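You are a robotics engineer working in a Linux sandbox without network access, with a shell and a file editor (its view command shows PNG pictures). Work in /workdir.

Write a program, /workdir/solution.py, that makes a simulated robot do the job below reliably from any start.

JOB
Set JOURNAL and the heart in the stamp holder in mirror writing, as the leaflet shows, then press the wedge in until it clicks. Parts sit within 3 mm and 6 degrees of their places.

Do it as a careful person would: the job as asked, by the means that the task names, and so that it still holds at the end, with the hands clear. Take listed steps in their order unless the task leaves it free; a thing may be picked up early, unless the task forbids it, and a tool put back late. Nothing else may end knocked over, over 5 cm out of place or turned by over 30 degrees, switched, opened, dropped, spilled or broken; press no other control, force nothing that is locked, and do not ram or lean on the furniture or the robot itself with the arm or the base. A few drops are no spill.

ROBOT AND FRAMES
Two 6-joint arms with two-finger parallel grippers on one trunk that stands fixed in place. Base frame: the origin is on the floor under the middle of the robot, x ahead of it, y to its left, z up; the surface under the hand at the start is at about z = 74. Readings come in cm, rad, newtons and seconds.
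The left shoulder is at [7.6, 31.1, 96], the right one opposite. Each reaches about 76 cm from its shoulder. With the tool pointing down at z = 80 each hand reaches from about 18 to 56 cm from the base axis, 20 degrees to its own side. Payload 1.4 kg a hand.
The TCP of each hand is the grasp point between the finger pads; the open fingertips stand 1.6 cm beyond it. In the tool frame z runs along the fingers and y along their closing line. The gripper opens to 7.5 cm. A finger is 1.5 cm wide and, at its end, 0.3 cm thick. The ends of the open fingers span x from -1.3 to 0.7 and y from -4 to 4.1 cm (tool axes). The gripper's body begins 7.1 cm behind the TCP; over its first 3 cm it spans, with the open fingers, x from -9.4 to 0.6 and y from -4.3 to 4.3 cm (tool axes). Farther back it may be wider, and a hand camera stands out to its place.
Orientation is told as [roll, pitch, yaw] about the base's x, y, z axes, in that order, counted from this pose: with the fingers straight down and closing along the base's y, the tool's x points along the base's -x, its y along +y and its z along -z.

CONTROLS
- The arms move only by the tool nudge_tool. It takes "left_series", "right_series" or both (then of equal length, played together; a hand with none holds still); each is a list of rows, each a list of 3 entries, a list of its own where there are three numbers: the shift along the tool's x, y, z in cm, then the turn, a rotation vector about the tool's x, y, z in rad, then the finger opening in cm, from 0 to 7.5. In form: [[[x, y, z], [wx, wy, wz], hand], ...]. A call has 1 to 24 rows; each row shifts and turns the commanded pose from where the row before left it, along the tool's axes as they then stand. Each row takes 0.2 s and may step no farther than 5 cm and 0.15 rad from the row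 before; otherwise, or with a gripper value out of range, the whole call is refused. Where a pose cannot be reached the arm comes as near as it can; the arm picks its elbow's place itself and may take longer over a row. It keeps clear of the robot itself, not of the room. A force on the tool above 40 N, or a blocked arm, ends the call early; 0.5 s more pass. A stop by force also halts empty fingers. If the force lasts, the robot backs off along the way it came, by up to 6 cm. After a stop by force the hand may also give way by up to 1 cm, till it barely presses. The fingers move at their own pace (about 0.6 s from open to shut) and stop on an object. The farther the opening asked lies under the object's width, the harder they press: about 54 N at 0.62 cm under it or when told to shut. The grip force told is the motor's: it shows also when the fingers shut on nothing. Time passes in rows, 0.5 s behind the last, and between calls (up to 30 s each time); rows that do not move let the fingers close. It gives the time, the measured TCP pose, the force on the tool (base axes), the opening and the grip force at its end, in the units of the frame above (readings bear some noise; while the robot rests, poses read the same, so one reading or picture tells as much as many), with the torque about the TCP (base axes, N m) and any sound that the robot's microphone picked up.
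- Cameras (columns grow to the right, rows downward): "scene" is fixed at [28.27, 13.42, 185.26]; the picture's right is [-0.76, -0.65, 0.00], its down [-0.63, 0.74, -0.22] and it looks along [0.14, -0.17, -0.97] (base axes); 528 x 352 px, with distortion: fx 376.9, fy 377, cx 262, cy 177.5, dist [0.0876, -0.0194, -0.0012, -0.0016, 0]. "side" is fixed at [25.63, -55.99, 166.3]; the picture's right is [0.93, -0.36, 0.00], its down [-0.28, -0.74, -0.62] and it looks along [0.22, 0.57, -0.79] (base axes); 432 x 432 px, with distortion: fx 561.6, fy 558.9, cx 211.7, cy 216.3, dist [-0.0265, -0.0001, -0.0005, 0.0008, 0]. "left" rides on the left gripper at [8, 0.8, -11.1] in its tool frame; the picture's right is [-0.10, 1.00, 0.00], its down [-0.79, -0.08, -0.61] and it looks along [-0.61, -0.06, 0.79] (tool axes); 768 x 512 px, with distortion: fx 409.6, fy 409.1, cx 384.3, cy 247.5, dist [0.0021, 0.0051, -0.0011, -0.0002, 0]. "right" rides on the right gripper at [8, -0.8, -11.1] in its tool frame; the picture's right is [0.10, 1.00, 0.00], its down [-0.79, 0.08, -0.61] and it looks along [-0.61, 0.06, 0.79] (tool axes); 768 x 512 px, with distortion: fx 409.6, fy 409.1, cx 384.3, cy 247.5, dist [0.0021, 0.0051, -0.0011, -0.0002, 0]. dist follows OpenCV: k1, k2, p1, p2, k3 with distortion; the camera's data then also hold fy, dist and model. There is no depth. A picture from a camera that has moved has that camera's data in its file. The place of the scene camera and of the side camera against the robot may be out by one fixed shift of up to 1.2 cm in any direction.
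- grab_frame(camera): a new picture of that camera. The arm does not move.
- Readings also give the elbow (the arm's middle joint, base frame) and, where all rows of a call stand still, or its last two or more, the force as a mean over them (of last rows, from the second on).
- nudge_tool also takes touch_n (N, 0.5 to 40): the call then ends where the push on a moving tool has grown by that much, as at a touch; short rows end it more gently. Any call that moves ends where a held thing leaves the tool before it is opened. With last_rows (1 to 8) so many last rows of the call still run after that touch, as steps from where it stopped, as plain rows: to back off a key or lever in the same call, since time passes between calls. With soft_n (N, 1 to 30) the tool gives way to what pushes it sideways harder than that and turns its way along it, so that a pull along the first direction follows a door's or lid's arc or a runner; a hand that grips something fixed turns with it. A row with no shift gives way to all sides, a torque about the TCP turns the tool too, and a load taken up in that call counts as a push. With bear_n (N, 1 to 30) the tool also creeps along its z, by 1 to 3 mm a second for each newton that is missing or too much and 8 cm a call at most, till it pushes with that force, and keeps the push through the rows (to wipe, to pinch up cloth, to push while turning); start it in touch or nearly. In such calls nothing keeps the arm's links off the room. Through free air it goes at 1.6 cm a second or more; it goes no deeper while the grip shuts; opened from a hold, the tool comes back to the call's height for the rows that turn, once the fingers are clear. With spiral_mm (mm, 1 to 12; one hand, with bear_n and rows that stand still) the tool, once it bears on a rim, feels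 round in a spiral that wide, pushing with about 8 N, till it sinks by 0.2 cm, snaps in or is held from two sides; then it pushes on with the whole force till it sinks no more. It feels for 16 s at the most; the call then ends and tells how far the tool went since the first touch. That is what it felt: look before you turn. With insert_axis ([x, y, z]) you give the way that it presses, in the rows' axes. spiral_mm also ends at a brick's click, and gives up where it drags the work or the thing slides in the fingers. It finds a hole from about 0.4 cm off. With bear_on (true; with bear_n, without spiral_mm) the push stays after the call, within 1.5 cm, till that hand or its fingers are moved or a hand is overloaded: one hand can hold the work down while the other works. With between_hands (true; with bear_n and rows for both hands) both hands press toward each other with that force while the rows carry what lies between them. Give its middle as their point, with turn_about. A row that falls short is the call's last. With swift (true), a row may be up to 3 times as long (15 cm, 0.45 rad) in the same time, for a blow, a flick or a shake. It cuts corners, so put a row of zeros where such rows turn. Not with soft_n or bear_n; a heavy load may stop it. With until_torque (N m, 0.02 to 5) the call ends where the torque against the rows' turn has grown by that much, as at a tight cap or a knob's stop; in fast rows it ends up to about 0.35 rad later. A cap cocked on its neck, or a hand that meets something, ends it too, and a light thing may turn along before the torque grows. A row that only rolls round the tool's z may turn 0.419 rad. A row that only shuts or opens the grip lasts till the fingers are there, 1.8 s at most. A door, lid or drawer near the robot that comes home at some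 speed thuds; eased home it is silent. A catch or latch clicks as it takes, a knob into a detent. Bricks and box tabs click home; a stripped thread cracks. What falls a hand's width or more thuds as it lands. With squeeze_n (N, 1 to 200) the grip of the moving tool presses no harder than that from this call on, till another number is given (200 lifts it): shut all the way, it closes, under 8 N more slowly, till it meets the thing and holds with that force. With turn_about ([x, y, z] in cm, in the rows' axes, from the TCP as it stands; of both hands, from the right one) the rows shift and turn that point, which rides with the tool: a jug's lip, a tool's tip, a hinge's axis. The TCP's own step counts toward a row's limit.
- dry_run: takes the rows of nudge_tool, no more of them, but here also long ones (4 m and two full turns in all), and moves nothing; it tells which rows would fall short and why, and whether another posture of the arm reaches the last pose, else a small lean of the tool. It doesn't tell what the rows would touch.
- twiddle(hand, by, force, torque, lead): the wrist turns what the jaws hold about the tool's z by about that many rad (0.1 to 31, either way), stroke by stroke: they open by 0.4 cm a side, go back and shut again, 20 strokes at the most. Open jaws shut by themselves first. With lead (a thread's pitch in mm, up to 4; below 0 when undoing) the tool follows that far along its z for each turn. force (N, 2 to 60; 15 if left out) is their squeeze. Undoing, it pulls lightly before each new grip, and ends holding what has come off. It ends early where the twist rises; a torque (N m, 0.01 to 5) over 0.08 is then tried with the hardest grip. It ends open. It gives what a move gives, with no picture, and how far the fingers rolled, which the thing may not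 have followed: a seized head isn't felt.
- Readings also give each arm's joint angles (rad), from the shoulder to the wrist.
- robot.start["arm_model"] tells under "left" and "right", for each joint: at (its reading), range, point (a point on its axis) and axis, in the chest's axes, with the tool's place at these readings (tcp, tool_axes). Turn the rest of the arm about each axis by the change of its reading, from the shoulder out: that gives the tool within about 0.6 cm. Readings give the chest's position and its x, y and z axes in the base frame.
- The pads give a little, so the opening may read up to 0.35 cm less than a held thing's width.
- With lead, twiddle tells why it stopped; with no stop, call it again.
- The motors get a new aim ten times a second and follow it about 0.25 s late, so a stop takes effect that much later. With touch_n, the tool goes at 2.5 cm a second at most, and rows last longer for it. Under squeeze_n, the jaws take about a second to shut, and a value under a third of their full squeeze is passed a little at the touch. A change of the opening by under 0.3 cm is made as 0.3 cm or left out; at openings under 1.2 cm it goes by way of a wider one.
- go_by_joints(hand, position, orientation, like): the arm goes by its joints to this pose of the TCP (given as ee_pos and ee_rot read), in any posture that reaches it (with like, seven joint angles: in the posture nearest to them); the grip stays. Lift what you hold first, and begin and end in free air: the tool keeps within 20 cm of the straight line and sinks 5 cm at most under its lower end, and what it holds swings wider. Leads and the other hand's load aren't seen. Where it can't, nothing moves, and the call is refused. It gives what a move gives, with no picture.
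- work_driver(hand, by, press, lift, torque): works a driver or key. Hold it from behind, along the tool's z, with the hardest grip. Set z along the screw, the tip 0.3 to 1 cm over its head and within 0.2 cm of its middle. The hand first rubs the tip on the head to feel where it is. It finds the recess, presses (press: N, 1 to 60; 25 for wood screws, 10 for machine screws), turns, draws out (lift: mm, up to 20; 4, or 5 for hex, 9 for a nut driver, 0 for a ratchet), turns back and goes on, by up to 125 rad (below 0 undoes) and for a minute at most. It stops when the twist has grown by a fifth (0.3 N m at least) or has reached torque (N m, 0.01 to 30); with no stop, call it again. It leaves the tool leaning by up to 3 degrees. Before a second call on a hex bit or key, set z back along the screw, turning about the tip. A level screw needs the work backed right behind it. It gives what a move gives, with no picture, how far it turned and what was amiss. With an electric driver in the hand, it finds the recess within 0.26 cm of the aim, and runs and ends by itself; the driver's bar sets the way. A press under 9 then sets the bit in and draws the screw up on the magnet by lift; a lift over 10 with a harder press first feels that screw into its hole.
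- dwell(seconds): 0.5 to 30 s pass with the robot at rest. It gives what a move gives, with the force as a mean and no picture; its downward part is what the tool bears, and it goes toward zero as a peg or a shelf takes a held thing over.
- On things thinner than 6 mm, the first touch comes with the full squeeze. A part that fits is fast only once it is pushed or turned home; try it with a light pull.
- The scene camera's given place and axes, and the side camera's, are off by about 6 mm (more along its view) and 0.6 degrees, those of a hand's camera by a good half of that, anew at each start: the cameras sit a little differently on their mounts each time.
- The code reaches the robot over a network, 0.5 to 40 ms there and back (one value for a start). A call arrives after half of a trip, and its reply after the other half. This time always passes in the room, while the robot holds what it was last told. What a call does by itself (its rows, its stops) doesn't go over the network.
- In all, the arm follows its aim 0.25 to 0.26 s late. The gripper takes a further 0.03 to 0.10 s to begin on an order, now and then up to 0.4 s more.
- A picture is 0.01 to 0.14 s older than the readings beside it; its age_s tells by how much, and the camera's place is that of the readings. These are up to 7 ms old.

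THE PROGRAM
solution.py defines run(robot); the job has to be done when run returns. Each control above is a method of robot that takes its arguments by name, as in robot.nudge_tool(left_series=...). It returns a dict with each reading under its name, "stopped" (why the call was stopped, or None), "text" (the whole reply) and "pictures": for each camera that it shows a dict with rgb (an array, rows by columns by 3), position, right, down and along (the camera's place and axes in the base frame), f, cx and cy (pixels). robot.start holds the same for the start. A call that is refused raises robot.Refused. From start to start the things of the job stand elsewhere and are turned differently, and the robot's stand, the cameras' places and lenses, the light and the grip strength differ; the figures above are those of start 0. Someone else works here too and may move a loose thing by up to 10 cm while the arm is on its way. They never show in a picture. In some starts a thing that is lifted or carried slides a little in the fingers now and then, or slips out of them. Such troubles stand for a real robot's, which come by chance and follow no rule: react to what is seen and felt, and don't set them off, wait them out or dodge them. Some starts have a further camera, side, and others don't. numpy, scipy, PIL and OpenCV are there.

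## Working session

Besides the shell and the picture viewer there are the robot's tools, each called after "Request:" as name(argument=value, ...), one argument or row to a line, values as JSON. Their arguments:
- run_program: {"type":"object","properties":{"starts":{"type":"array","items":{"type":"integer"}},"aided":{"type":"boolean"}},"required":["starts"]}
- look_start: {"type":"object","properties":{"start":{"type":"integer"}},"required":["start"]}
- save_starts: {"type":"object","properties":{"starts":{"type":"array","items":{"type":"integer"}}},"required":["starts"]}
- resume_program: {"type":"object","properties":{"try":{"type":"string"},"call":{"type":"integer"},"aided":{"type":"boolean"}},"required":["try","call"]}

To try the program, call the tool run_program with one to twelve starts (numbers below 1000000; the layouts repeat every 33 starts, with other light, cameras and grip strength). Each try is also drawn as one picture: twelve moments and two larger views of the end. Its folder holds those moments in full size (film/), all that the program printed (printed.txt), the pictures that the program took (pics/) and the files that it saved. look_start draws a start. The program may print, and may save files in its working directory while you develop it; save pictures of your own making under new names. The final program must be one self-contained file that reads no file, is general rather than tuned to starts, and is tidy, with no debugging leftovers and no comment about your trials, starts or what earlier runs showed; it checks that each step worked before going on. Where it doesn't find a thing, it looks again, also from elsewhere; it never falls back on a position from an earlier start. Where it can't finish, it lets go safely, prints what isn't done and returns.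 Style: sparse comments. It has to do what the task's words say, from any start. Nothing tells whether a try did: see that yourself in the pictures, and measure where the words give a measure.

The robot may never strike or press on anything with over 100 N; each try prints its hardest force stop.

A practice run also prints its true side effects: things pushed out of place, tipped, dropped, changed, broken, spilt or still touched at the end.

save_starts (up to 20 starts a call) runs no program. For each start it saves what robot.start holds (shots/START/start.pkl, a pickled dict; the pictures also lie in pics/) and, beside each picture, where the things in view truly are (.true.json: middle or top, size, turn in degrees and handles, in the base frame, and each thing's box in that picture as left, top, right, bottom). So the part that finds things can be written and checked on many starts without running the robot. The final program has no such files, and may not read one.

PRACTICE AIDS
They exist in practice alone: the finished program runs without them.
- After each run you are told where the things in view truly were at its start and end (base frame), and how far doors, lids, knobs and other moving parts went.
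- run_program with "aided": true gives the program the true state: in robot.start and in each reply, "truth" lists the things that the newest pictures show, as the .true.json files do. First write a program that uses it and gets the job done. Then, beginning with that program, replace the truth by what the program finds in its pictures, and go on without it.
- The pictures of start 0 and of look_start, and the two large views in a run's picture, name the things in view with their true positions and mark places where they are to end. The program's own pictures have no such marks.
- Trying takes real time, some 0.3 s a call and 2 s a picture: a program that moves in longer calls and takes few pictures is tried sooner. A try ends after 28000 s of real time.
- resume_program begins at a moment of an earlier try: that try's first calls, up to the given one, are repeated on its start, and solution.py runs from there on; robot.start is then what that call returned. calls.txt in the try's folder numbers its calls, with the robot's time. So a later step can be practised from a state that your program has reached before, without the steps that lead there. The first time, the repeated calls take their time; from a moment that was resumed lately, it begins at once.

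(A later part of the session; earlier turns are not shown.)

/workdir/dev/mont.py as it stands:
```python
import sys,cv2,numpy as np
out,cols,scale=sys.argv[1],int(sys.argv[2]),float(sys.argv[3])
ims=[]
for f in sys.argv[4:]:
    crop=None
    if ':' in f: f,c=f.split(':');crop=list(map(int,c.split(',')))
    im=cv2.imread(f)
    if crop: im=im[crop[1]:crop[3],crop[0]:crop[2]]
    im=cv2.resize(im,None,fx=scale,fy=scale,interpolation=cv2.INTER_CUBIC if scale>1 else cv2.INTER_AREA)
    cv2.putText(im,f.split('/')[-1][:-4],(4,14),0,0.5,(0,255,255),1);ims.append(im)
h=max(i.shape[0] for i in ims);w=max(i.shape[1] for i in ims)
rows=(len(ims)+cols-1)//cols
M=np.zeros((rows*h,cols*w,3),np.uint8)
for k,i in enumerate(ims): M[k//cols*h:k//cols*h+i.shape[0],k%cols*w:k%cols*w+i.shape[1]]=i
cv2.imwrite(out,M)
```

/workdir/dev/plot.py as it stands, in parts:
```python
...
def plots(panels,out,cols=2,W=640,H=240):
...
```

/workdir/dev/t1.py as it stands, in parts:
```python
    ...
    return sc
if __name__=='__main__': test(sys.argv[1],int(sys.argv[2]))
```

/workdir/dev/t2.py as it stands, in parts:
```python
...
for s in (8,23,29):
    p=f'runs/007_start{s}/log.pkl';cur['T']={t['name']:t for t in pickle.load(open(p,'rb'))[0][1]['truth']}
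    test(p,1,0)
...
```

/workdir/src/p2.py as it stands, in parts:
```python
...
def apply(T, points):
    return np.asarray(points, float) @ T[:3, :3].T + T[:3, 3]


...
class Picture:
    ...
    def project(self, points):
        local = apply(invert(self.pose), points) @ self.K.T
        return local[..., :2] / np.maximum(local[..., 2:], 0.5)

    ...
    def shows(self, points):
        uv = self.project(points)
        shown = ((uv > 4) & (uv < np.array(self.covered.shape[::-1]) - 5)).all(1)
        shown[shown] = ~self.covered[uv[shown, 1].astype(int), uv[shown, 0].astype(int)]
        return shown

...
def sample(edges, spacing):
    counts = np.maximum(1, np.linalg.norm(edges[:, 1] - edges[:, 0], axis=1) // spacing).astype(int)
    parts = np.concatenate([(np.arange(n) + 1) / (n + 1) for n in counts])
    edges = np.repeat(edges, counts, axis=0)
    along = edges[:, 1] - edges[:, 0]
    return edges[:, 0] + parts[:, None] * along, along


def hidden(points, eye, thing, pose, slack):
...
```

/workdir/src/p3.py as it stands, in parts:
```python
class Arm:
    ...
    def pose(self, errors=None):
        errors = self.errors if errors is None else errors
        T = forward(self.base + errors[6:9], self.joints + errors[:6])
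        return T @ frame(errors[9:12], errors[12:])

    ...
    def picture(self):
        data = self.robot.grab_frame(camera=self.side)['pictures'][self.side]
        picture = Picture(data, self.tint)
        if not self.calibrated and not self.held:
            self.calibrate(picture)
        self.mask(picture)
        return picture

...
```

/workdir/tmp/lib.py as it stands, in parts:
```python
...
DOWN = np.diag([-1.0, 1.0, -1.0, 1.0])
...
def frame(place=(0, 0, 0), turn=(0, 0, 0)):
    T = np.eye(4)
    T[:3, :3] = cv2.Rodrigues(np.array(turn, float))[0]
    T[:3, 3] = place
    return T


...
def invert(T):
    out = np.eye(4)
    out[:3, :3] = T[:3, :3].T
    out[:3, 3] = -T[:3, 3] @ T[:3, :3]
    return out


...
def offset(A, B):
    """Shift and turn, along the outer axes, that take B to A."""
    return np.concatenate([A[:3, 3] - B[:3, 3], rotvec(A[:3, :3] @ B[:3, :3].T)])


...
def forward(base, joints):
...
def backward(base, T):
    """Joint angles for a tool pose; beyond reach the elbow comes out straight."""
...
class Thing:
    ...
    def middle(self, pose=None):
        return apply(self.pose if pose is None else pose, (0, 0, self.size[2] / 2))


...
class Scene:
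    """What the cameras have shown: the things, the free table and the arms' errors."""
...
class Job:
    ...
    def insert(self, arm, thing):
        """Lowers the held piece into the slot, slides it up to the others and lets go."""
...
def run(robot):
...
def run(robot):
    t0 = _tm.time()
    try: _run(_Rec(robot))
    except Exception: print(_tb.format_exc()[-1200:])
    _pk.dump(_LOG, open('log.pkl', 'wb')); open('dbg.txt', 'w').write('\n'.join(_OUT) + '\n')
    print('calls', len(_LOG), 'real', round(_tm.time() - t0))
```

View /workdir/tmp/a.png

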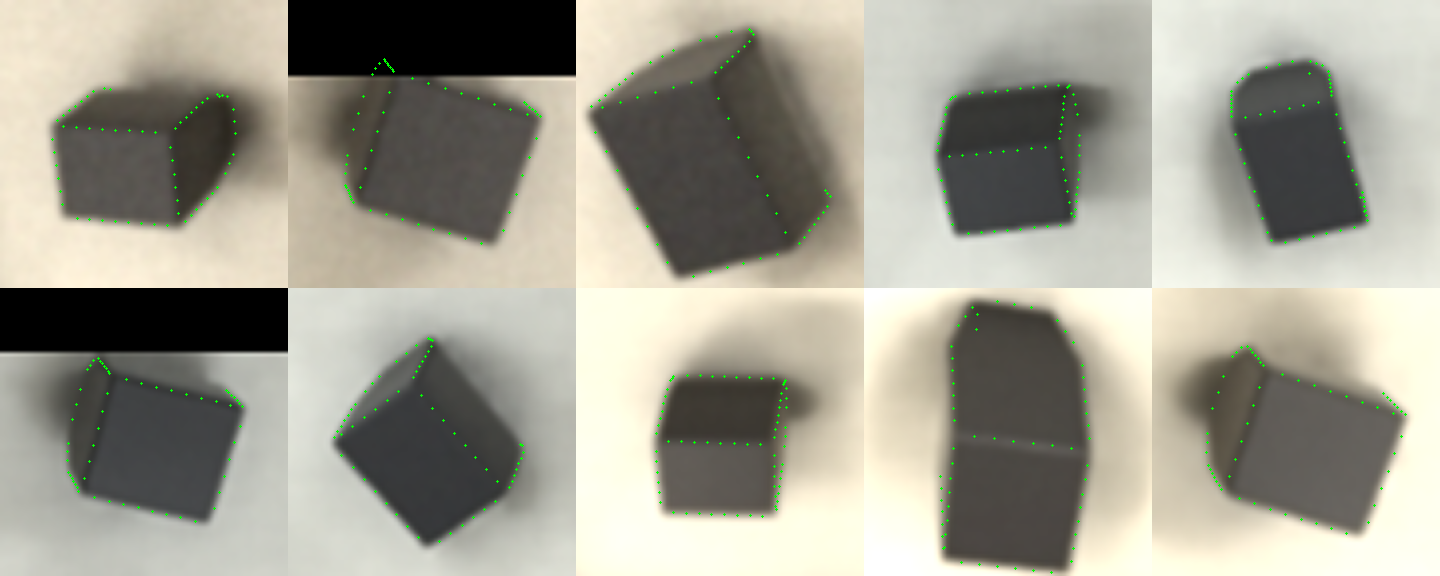

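```bash
cd /workdir; ls runs/010_start8/ ; ls runs/010_start8/pics/*.png | xargs -n1 basename | tr '\n' ' ' | cut -c1-900; echo; ls runs/010_start8/pics/*.png | wc -l; grep -c grab runs/010_start8/calls.txt; df -h /workdir | tail -1; du -sh runs
```

```text
calls.txt
dbg.txt
film
film.png
log.pkl
pics
printed.txt
solution.py
000_left.png 000_right.png 000_scene.png 000_side.png 004_scene.png 006_left.png 009_left.png 013_left.png 017_right.png 019_right.png 022_right.png 024_right.png 035_right.png 041_right.png 045_left.png 055_left.png 059_left.png 061_left.png 069_left.png 073_left.png 075_left.png 077_left.png 079_left.png 083_left.png 085_left.png 087_left.png 090_left.png 092_left.png 094_left.png 096_left.png 099_left.png 101_left.png 103_left.png 112_left.png 115_left.png 124_left.png 131_left.png 134_left.png 141_left.png 148_left.png 153_left.png 160_left.png 162_left.png 170_left.png 176_left.png 183_left.png 189_left.png 191_left.png 199_left.png 205_left.png 212_left.png 214_left.png 218_left.png 225_left.png 232_left.png 238_left.png 244_left.png 246_left.png 254_left.png 260_left.png 267_left.png 273_left.png 275_left.png 282_left.png 289_left.png 295_left.png 301_left.png 303_left.png 311_lef

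135
131
/dev/vda        252G  2.1G   80G   3% /
516M	runs
```

```bash
cd /workdir; cat > dev/replay.py <<'E'
import sys,os,glob,pickle,numpy as np,cv2
sys.path.insert(0,'/workdir/tmp')
def folder(n):
    return n if os.path.isdir(str(n)) else glob.glob(f'/workdir/runs/{n}*')[0]
def load(n):
    d=folder(n);L=pickle.load(open(d+'/log.pkl','rb'))
    files=[f for f in sorted(glob.glob(d+'/pics/*.png'),key=lambda f:int(os.path.basename(f).split('_')[0])) if not os.path.basename(f).startswith('000')]
    idx=[i for i,e in enumerate(L) if e[0]=='grab_frame']
    return d,L,dict(zip(idx,files))
def rgb(f): return cv2.imread(f)[...,::-1].copy()
class End(BaseException): pass
class Fake:
    Refused=type('Refused',(Exception,),{})
    def __init__(s,n,stop=None):
        s.d,s.L,s.F=load(n);s.i=0;s.stop=stop;s.start=dict(s.L[0][2])
        s.start['pictures']={k:dict(v,rgb=rgb(f'{s.d}/pics/000_{k}.png')) for k,v in s.start['pictures'].items()}
    def reply(s,i):
        n,k,x=s.L[i];x=dict(x)
        if n=='grab_frame': x['pictures']={c:dict(v,rgb=rgb(s.F[i])) for c,v in x['pictures'].items()}
        return x
    def __getattr__(s,n):
        def f(**k):
            s.i+=1
            if s.i>=len(s.L) or (s.stop and s.i>s.stop) or s.L[s.i][0]!=n or set(k)!=set(s.L[s.i][1]): raise End(s.i)
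            return s.reply(s.i)
        return f
def overlay(lib,pic,items,im=None,z=1):
    im=cv2.resize(np.clip(pic.rgb*1.3,0,255).astype(np.uint8)[...,::-1],None,fx=z,fy=z,interpolation=cv2.INTER_CUBIC) if im is None else im
    for th,T in items:
        P,_=lib.sample(lib.apply(T,th.edges),.25);P=P[~lib.hidden(P,pic.pose[:3,3],th,T,-.02)]
        for u,ok in zip((pic.project(P)+.5)*z,pic.shows(P)): cv2.circle(im,tuple(u.astype(int)),1,(0,255,0) if ok else (0,0,255),-1)
    return im
if __name__=='__main__':
    d,L,F=load(sys.argv[1]);cols,sc=sys.argv[2:4];out=[]
    for a in sys.argv[4:]:
        i,_,c=a.partition(':');out.append(F[int(i)]+(':'+c if c else ''))
    os.system(f'python /workdir/dev/mont.py /workdir/tmp/a.png {cols} {sc} '+' '.join(out))
E
head -12 runs/010_start8/calls.txt; python dev/replay.py 010 3 0.62 5 7 10 44 48 112
```

```text
1 3.1 s nudge_tool
2 6.7 s nudge_tool
3 6.7 s grab_frame
4 10.0 s nudge_tool
5 10.0 s grab_frame
6 13.4 s nudge_tool
7 13.4 s grab_frame
8 19.1 s nudge_tool
9 19.8 s nudge_tool
10 19.9 s grab_frame
11 23.4 s nudge_tool
12 26.5 s nudge_tool
```

View /workdir/tmp/a.png

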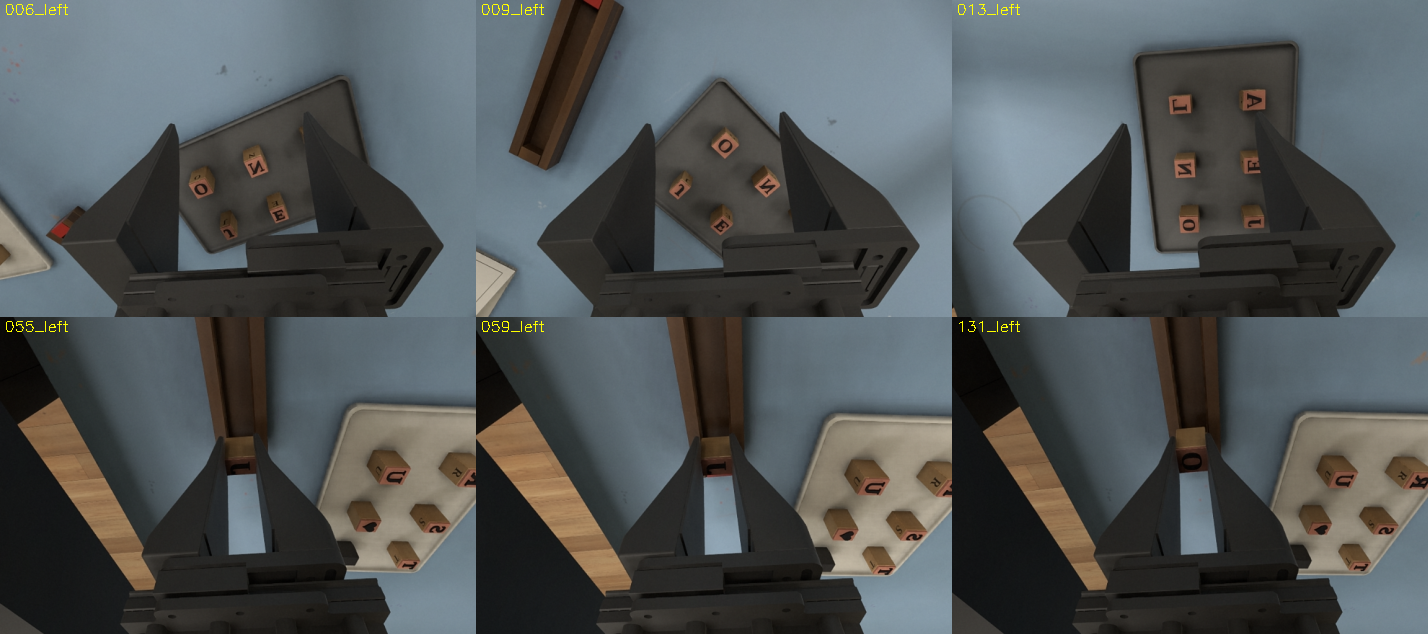

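```bash
cd /workdir; cat dev/plot.py | head -20; cat > dev/f1.py <<'E'
import sys;sys.path.insert(0,'dev')
from replay import *
import lib
from lib import *
from plot import plots
def series(n):
    d,L,F=load(n);out={}
    for side in ('left','right'):
        base=np.array([6,30*(1 if side=='left' else -1),96.])
        def rd(r):
            T=frame(r[side+'_ee_pos']);T[:3,:3]=Rotation.from_euler('xyz',r[side+'_ee_rot']).as_matrix()@DOWN[:3,:3];return T
        C=rd(L[0][2]);q0=backward(base,C);c0=q0;S=[]
        for i,(nm,k,r) in enumerate(L):
            if nm=='nudge_tool' and side+'_series' in k:
                for row in k[side+'_series']: C=C@frame(row[0],row[1])
                q=backward(base,rd(r));c=backward(base,C)
                if r['stopped'] or 'out of reach' in r['text']: C=rd(r)
                else: S.append((i,len(k[side+'_series']),q0,q,c0,c))
                q0=q;c0=backward(base,C)
        out[side]=S
    return out
if __name__=='__main__':
    S=series(sys.argv[1])['left'];S=[s for s in S if s[0]<int(sys.argv[2])]
    n=np.array([s[1] for s in S]);q0,q,c0,c=(np.array([s[k] for s in S])*1e3 for k in (2,3,4,5));pan=[]
    for j in range(6):
        e0=np.clip(c[:,j]-q0[:,j],-50,50);e1=np.clip(c[:,j]-q[:,j],-25,25)
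        pan.append((f'j{j}: err after vs err before',[(e0[m],e1[m],1) for m in (n==1,n>1)]))
    plots(pan,'tmp/a.png',H=230)
    for s in S:
        if 44<s[0]<75: print(s[0],s[1],'dc',np.round((s[5]-s[4])*1e3),'dq',np.round((s[3]-s[2])*1e3),'e',np.round((s[5]-s[3])*1e3))
E
python dev/f1.py 010 104
```

```text
import numpy as np,cv2
def plots(panels,out,cols=2,W=640,H=240):
    ims=[]
    for title,series in panels:
        im=np.full((H,W,3),255,np.uint8);X=np.concatenate([np.asarray(s[0],float) for s in series]);Y=np.concatenate([np.asarray(s[1],float) for s in series])
        x0,x1,y0,y1=X.min(),X.max()+1e-9,Y.min(),Y.max()+1e-9
        f=lambda x,y:(int(50+(x-x0)/(x1-x0)*(W-60)),int(H-20-(y-y0)/(y1-y0)*(H-40)))
        if y0<0<y1: cv2.line(im,f(x0,0),f(x1,0),(200,200,200))
        if x0<0<x1: cv2.line(im,f(0,y0),f(0,y1),(200,200,200))
        for s,c in zip(series,[(200,0,0),(0,0,220),(0,150,0),(150,0,150),(0,140,200),(0,0,0)]):
            pts=[f(x,y) for x,y in zip(s[0],s[1])]
            for k,p in enumerate(pts):
                cv2.circle(im,p,2,c,-1)
                if k and len(s)<3: cv2.line(im,pts[k-1],p,c,1)
        for t,p in ((title,(60,12)),(f'{y1:.3g}',(2,24)),(f'{y0:.3g}',(2,H-20)),(f'{x0:.3g}',(45,H-4)),(f'{x1:.3g}',(W-50,H-4))): cv2.putText(im,t,p,0,.42,(0,0,0))
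        ims.append(im)
    ims+=[ims[0]*0]*(-len(ims)%cols)
    cv2.imwrite(out,np.vstack([np.hstack(ims[k:k+cols]) for k in range(0,len(ims),cols)]))
45 3 dc [  4. -21.  91. -95.  -3.   1.] dq [ -2. -15.  77. -81.   3.  -5.] e [  3. -11.   6.  -7.  -4.  -1.]
46 1 dc [  4. -11.   9.  -8.  -3.   4.] dq [  2. -10.  13. -10.  -1.   4.] e [  6. -12.   3.  -5.  -6.  -0.]
47 1 dc [ 3. -4.  1. -2. -2.  1.] dq [ 4. -2.  1. -1. -1.  2.] e [  5. -14.   3.  -6.  -7.  -1.]
49 4 dc [  3.  17.  17. -36.  -8.  -0.] dq [  4.   1.  13. -35. -10.   0.] e [ 4.  2.  6. -7. -5. -1.]
51 2 dc [  0. -14. -20.  35.  -2.  -2.] dq [ 1. -2. -5. 22. -1. -2.] e [  3. -10.  -9.   5.  -6.  -1.]
52 1 dc [-1.  0. -8.  7. -1.  0.] dq [ -3.   1. -12.  10.  -3.   1.] e [  6. -10.  -5.   1.  -4.  -1.]
53 1 dc [ 1. -0.  0. -1.  1. -0.] dq [ 5. -0.  1. -2.  0. -0.] e [ 2. -9. -5.  2. -4. -1.]
54 1 dc [-2.  0. -0.  0.  1.  0.] dq [-1. -0. -1.  1. -0.  0.] e [ 1. -9. -5.  2. -3. -2.]
55 1 dc [-1.  0.  0. -0.  1. -0.] dq [0. 0. 0. 0. 0. 0.] e [ 0. -9. -5.  1. -2. -2.]
56 1 dc [-1.  0.  0. -0.  1. -0.] dq [ 0.  0. -0.  0. -0.  0.] e [-1. -8. -4.  1. -1. -2.]
58 1 dc [-3. -3. -1.  6.  6.  1.] dq [-3. -3.  1.  4.  1.  1.] e [-1. -8. -6.  3.  4. -2.]
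59 1 dc [ 0.  1. -1. -1.  2. -0.] dq [ 0.  1. -2.  1.  0. -2.] e [-1. -7. -5.  1.  6. -1.]
61 4 dc [ -2.  17.  17. -35.  -0.   1.] dq [ -4.   6.   8. -30.   5.   1.] e [ 0.  4.  3. -3.  0. -0.]
63 3 dc [ -0. -24.  -8.  27.  -2.   1.] dq [-0. -9. -2. 21. -0.  2.] e [  0. -11.  -3.   3.  -2.  -2.]
65 4 dc [  0.  19.  14. -32.   1.  -2.] dq [  2.   3.   8. -26.  -2.   1.] e [-1.  5.  2. -3.  1. -5.]
67 2 dc [  1. -22.  -9.  30.  -1.  -0.] dq [-1. -5.  3. 22. -0. -0.] e [  1. -11. -10.   5.   1.  -4.]
68 1 dc [ 2. -2. -3.  1. -2. -2.] dq [ 2. -6. -0.  0.  0. -3.] e [  0.  -8. -13.   6.  -1.  -4.]
70 4 dc [ -0.  20.  13. -32.   3.  -1.] dq [  1.   3.   3. -28.  -0.  -1.] e [-1. 10. -3.  2.  2. -4.]
72 2 dc [  0. -21. -11.  30.  -0.   0.] dq [-3. -5. -3. 26.  3.  1.] e [  3.  -6. -11.   6.  -1.  -4.]
74 4 dc [ -2.  19.  13. -33.   1.   1.] dq [  1.   3.   5. -27.  -1.   1.] e [-1.  9. -3.  0.  2. -4.]
```

View /workdir/tmp/a.png

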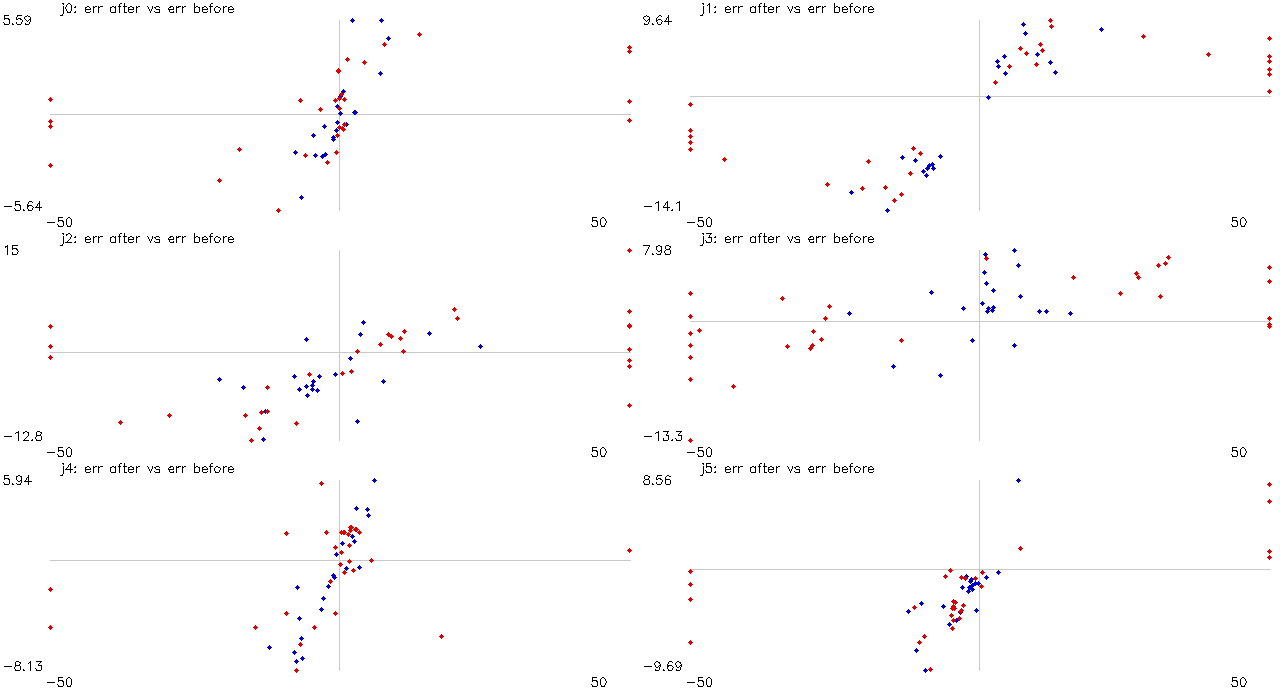

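```bash
cd /workdir; cat > dev/f2.py <<'E'
import sys;sys.path.insert(0,'dev')
from replay import *
from lib import *
from plot import plots
from scipy.optimize import least_squares
L=pickle.load(open('runs/009_start7/log.pkl','rb'));pan=[]
for side in ('left','right'):
    base=np.array([6,30*(1 if side=='left' else -1),96.]);C=[];Q=[];M=[];JR=[]
    for t,r in L:
        if t[0]=='move' and t[1]==side and 'mode' in r:
            T=frame(r[side+'_ee_pos']);T[:3,:3]=Rotation.from_euler('xyz',r[side+'_ee_rot']).as_matrix()@DOWN[:3,:3]
            c=frame(t[2]);c[:3,:3]=t[3];C.append(backward(base,c));Q.append(backward(base,T));M.append(r['mode']);JR.append(np.array(r[side+'_joint angles'])[[0,1,3,4,5,6]])
    C,Q,M,JR=np.array(C)*1e3,np.array(Q)*1e3,np.array(M)[1:],np.array(JR)*1e3
    print(side,'reading vs ik noise',np.std(np.abs(np.diff(JR,axis=0))-np.abs(np.diff(Q,axis=0)),0))
    e0=C[1:]-Q[:-1];e1=C[1:]-Q[1:];R=[];dc=np.diff(C,axis=0)
    for j in range(6):
        f=lambda p:p[0]+p[1]*np.tanh(p[2]*(e0[:,j]-p[0])/p[1])-e1[:,j]
        o=least_squares(f,[0,5,1]);R.append(o.fun);print(j,o.x,[round(float(o.fun[M==m].std()),1) for m in range(3)],'still',round(float(o.fun[np.abs(dc).max(1)<1e-3].std()),1))
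    R=np.array(R).T;q=Q[0]/1e3;J=np.array([offset(forward(base,q+e*1e-3),forward(base,q))[:3] for e in np.eye(6)]).T
    print(np.corrcoef(R.T));print('cart',(R@J.T).std(0),J*1e3)
    if side=='left':
        for j in range(6): pan.append((f'j{j} cmd (b) actual (r)',[(np.arange(50),C[:50,j]-C[0,j]),(np.arange(50),Q[:50,j]-C[0,j])]))
plots(pan,'tmp/a.png',H=230)
E
python dev/f2.py
```

```text
left reading vs ik noise [0.86 1.24 1.53 1.44 0.53 0.99]
0 [0.71 2.9  0.63] [1.3, 1.3, 1.4] still 0.7
1 [-3.52  9.07  1.15] [1.5, 1.6, 1.7] still 1.5
2 [2.38 5.12 0.98] [2.6, 2.0, 1.8] still 1.6
3 [-1.07  4.78  0.89] [2.5, 2.1, 1.5] still 1.7
4 [  0.05 205.6    0.27] [0.5, 0.6, 0.6] still 0.6
5 [1.49 4.07 1.04] [1.1, 1.5, 1.2] still 0.9
[[ 1.    0.18  0.09 -0.31 -0.13  0.73]
 [ 0.18  1.   -0.5   0.14  0.09  0.19]
 [ 0.09 -0.5   1.   -0.65  0.02  0.12]
 [-0.31  0.14 -0.65  1.   -0.05 -0.34]
 [-0.13  0.09  0.02 -0.05  1.   -0.24]
 [ 0.73  0.19  0.12 -0.34 -0.24  1.  ]]
cart [0.05 0.05 0.06] [[ 30.06  -7.75 -19.22 -13.37  13.82   4.4 ]
 [ 23.06  11.57  28.69  19.97   9.26   0.02]
 [  0.   -35.8  -19.3    3.64   2.42   0.  ]]
right reading vs ik noise [0.86 0.81 1.44 1.35 0.47 1.01]
0 [-2.3   2.69  0.82] [1.4, 1.4, 1.4] still 0.9
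1 [4.06 8.98 1.24] [1.6, 1.9, 1.8] still 1.7
2 [-4.64  5.13  1.06] [3.2, 2.7, 3.4] still 2.8
3 [-0.75  5.83  1.12] [2.5, 2.4, 2.4] still 2.1
4 [  -0.56 1633.42    0.52] [0.5, 0.6, 0.6] still 0.5
5 [-2.38  3.72  1.14] [1.6, 1.5, 1.4] still 1.1
[[ 1.   -0.28  0.06  0.14 -0.19  0.77]
 [-0.28  1.   -0.39  0.03 -0.03 -0.15]
 [ 0.06 -0.39  1.   -0.62  0.03  0.03]
 [ 0.14  0.03 -0.62  1.   -0.07  0.17]
 [-0.19 -0.03  0.03 -0.07  1.   -0.1 ]
 [ 0.77 -0.15  0.03  0.17 -0.1   1.  ]]
cart [0.07 0.07 0.07] [[-29.9   -7.7  -19.3  -13.44 -13.79  -4.4 ]
 [ 23.07 -11.42 -28.63 -19.94   9.31   0.02]
 [  0.   -35.68 -19.38   3.57  -2.42  -0.01]]
```

View /workdir/tmp/a.png

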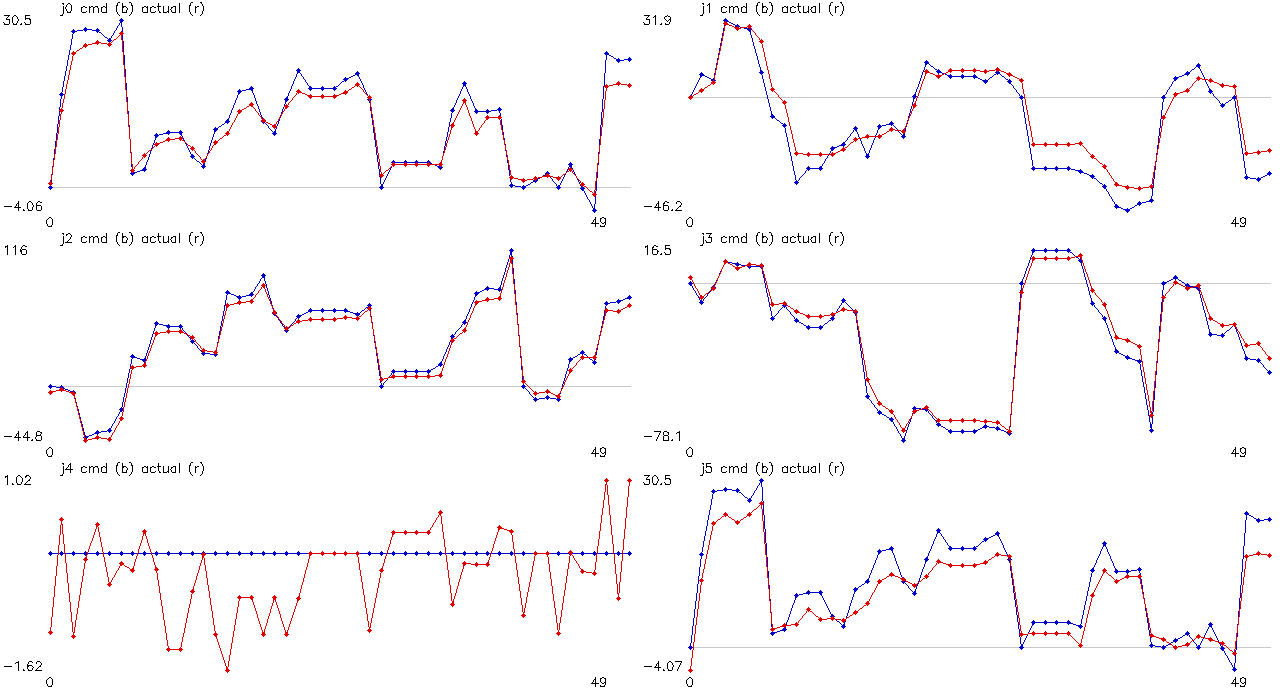

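```bash
cd /workdir; cat > dev/f3.py <<'E'
import sys;sys.path.insert(0,'dev')
from replay import *
from lib import *
from plot import plots
from scipy.optimize import least_squares
np.set_printoptions(precision=3)
L=pickle.load(open('runs/009_start7/log.pkl','rb'));pan=[]
for side in ('left','right'):
    base=np.array([6,30*(1 if side=='left' else -1),96.]);C=[];Q=[];M=[];JR=[];TT=[]
    for t,r in L:
        if t[0]=='move' and t[1]==side and 'mode' in r:
            T=frame(r[side+'_ee_pos']);T[:3,:3]=Rotation.from_euler('xyz',r[side+'_ee_rot']).as_matrix()@DOWN[:3,:3]
            c=frame(t[2]);c[:3,:3]=t[3];C.append(backward(base,c));Q.append(backward(base,T));M.append(r['mode']);JR.append(np.array(r[side+'_joint angles'])[[0,1,3,4,5,6]]);TT.append(T)
    C,Q,M,JR=np.array(C),np.array(Q),np.array(M)[1:],np.array(JR)
    print(JR[0],Q[0],JR[:12,4]);sg=np.array([np.sign(np.corrcoef(JR[:,j],Q[:,j])[0,1]) for j in range(6)]);print(sg)
    J2=JR*sg;J2+=(Q-J2).mean(0);print('off',(Q-JR*sg).mean(0))
    print('pose - fk(joints)',np.std([offset(T,forward(base,q)) for T,q in zip(TT,J2)],0))
    Q=J2*1e3;C=C*1e3
    e0=C[1:]-Q[:-1];e1=C[1:]-Q[1:];R=[];dc=np.diff(C,axis=0)
    for j in range(6):
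        f=lambda p:p[0]+p[1]*np.tanh(p[2]*(e0[:,j]-p[0])/p[1])-e1[:,j]
        o=least_squares(f,[0,5,1]);R.append(o.fun);print(j,o.x,[round(float(o.fun[M==m].std()),1) for m in range(3)])
        if side=='left': pan.append((f'j{j} e1 vs e0',[(np.clip(e0[M==m,j],-40,40),e1[M==m,j],1) for m in range(3)]))
    R=np.array(R).T;q=Q[0]/1e3;J=np.array([offset(forward(base,q+e*1e-3),forward(base,q))[:3] for e in np.eye(6)]).T
    print('cart',(R@J.T).std(0))
plots(pan,'tmp/a.png',H=230)
E
python dev/f3.py
```

```text
[ 0.981  0.674  1.566  0.901  1.571 -0.585] [-0.981  0.675  1.565  0.9   -0.001  0.585] [1.571 1.571 1.571 1.571 1.571 1.571 1.571 1.571 1.571 1.571 1.571 1.571]
[-1.  1.  1.  1.  0. -1.]
off [-0. -0.  0. -0. -0. -0.]
pose - fk(joints) [0.025 0.025 0.029 0.001 0.001 0.001]
0 [0.727 2.679 0.566] [1.3, 1.4, 1.5]
1 [-3.405  8.817  1.146] [1.6, 1.7, 1.4]
2 [2.39  5.215 1.015] [2.2, 2.3, 1.9]
3 [-0.904  5.119  0.887] [2.0, 2.1, 1.6]
4 [0. 5. 1.] [0.0, 0.0, 0.0]
5 [1.538 3.881 0.966] [1.1, 1.3, 1.1]
cart [0.053 0.056 0.061]
[ 0.977  0.665  1.573  0.899  1.571 -0.588] [ 0.978  0.665  1.574  0.898  0.001 -0.588] [1.571 1.571 1.571 1.571 1.571 1.571 1.571 1.571 1.571 1.571 1.571 1.571]
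[ 1.  1.  1.  1. -1.  1.]
off [ 0.    -0.     0.    -0.     1.572 -0.   ]
pose - fk(joints) [0.025 0.031 0.025 0.001 0.001 0.001]
0 [-2.394  2.872  0.763] [1.6, 1.5, 1.3]
1 [4.027 9.179 1.187] [1.8, 1.9, 1.8]
2 [-4.655  4.981  0.967] [3.5, 2.5, 3.0]
3 [-0.912  5.773  1.02 ] [2.7, 2.1, 2.1]
4 [-0.     5.     1.004] [0.0, 0.0, 0.0]
5 [-2.399  3.793  1.058] [1.6, 1.7, 1.4]
cart [0.069 0.068 0.08 ]
```

View /workdir/tmp/a.png

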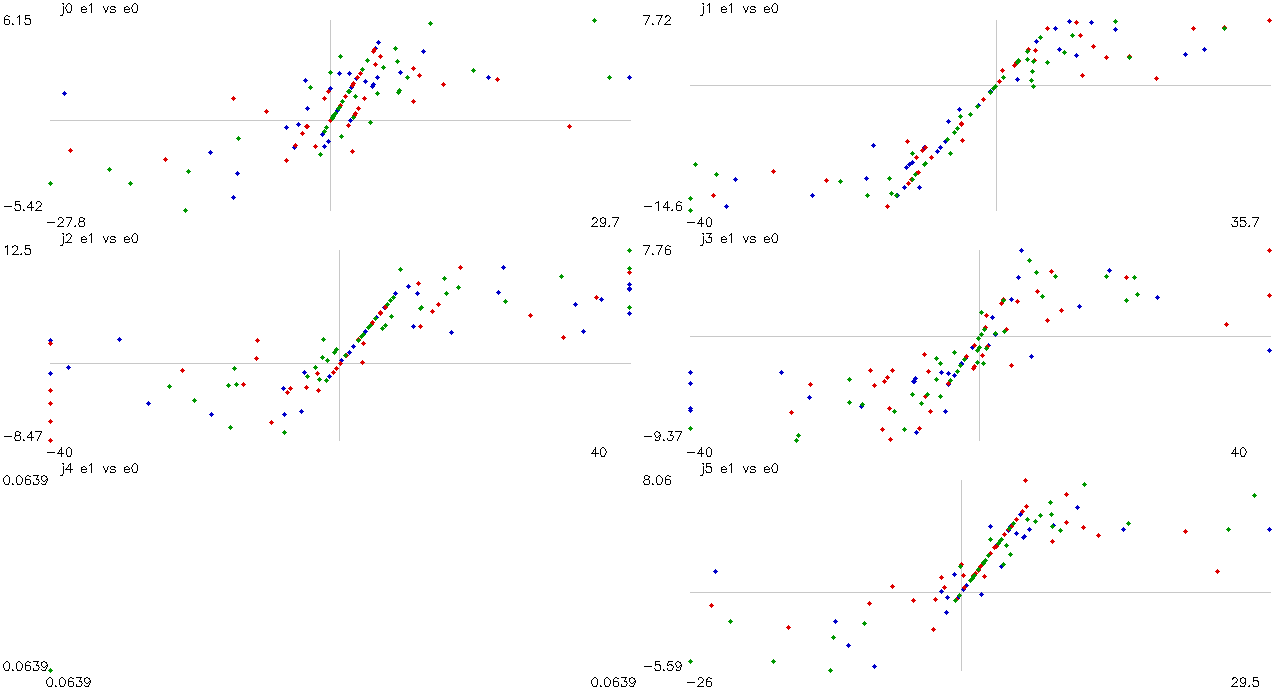

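```bash
cd /workdir; cat > dev/v1.py <<'E'
import sys;sys.path.insert(0,'dev')
from replay import *
import lib
from lib import *
want=list(map(int,sys.argv[2:]));ims=[]
o=Scene.inspect
def ins(self,arm,pic):
    i=len(lib._LOG)-1;T0=arm.pose()@invert(arm.grip);th=arm.held
    a=overlay(lib,pic,[(th,T0)],z=4) if i in want else None
    cov=pic.covered.copy();o(self,arm,pic)
    if i in want:
        c2=pic.covered;pic.covered=cov;b=overlay(lib,pic,[(th,arm.pose()@invert(arm.grip))],z=4);pic.covered=c2
        c=(pic.project(th.middle(T0))*4).astype(int)
        ims.append(np.vstack([x[c[1]-190:c[1]+190,c[0]-160:c[0]+160] for x in (a,b)]))
Scene.inspect=ins
try: lib.run(Fake(sys.argv[1],max(want)))
except End as e: print('end',e)
cv2.imwrite('tmp/a.png',np.hstack(ims))
E
python dev/v1.py 010 44 48 105 112; python - <<'E'
import sys;sys.path.insert(0,'dev')
from replay import *
from lib import *
d,L,F=load('010')
for i in (4,6,9,12,14):
    r=L[i][2]
    for side in ('left','right'):
        T=frame(r[side+'_ee_pos']);T[:3,:3]=Rotation.from_euler('xyz',r[side+'_ee_rot']).as_matrix()@DOWN[:3,:3]
        if side+'_series' in L[i][1]: print(side,r[side+'_joint angles'],backward(np.array([6,30*(1 if side=='left' else -1),96.]),T))
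E
```

```text
end 113
left [0.297, 0.721, 0.0, 1.475, 1.14, 1.564, 0.016] [-0.3   0.72  1.47  1.14 -0.01 -0.02]
left [0.225, 0.852, 0.0, 1.248, 1.211, 1.213, 1.11] [-0.23  0.85  1.25  1.21 -0.36 -1.11]
left [0.384, 0.819, 0.0, 1.353, 1.166, 1.88, -1.096] [-0.38  0.82  1.35  1.17  0.31  1.1 ]
right [0.342, 0.74, 0.0, 1.473, 1.319, 1.566, 0.016] [0.34 0.74 1.47 1.32 0.01 0.02]
right [0.25, 0.599, 0.0, 1.714, 1.051, 1.204, 1.075] [0.25 0.6  1.71 1.05 0.37 1.07]
```

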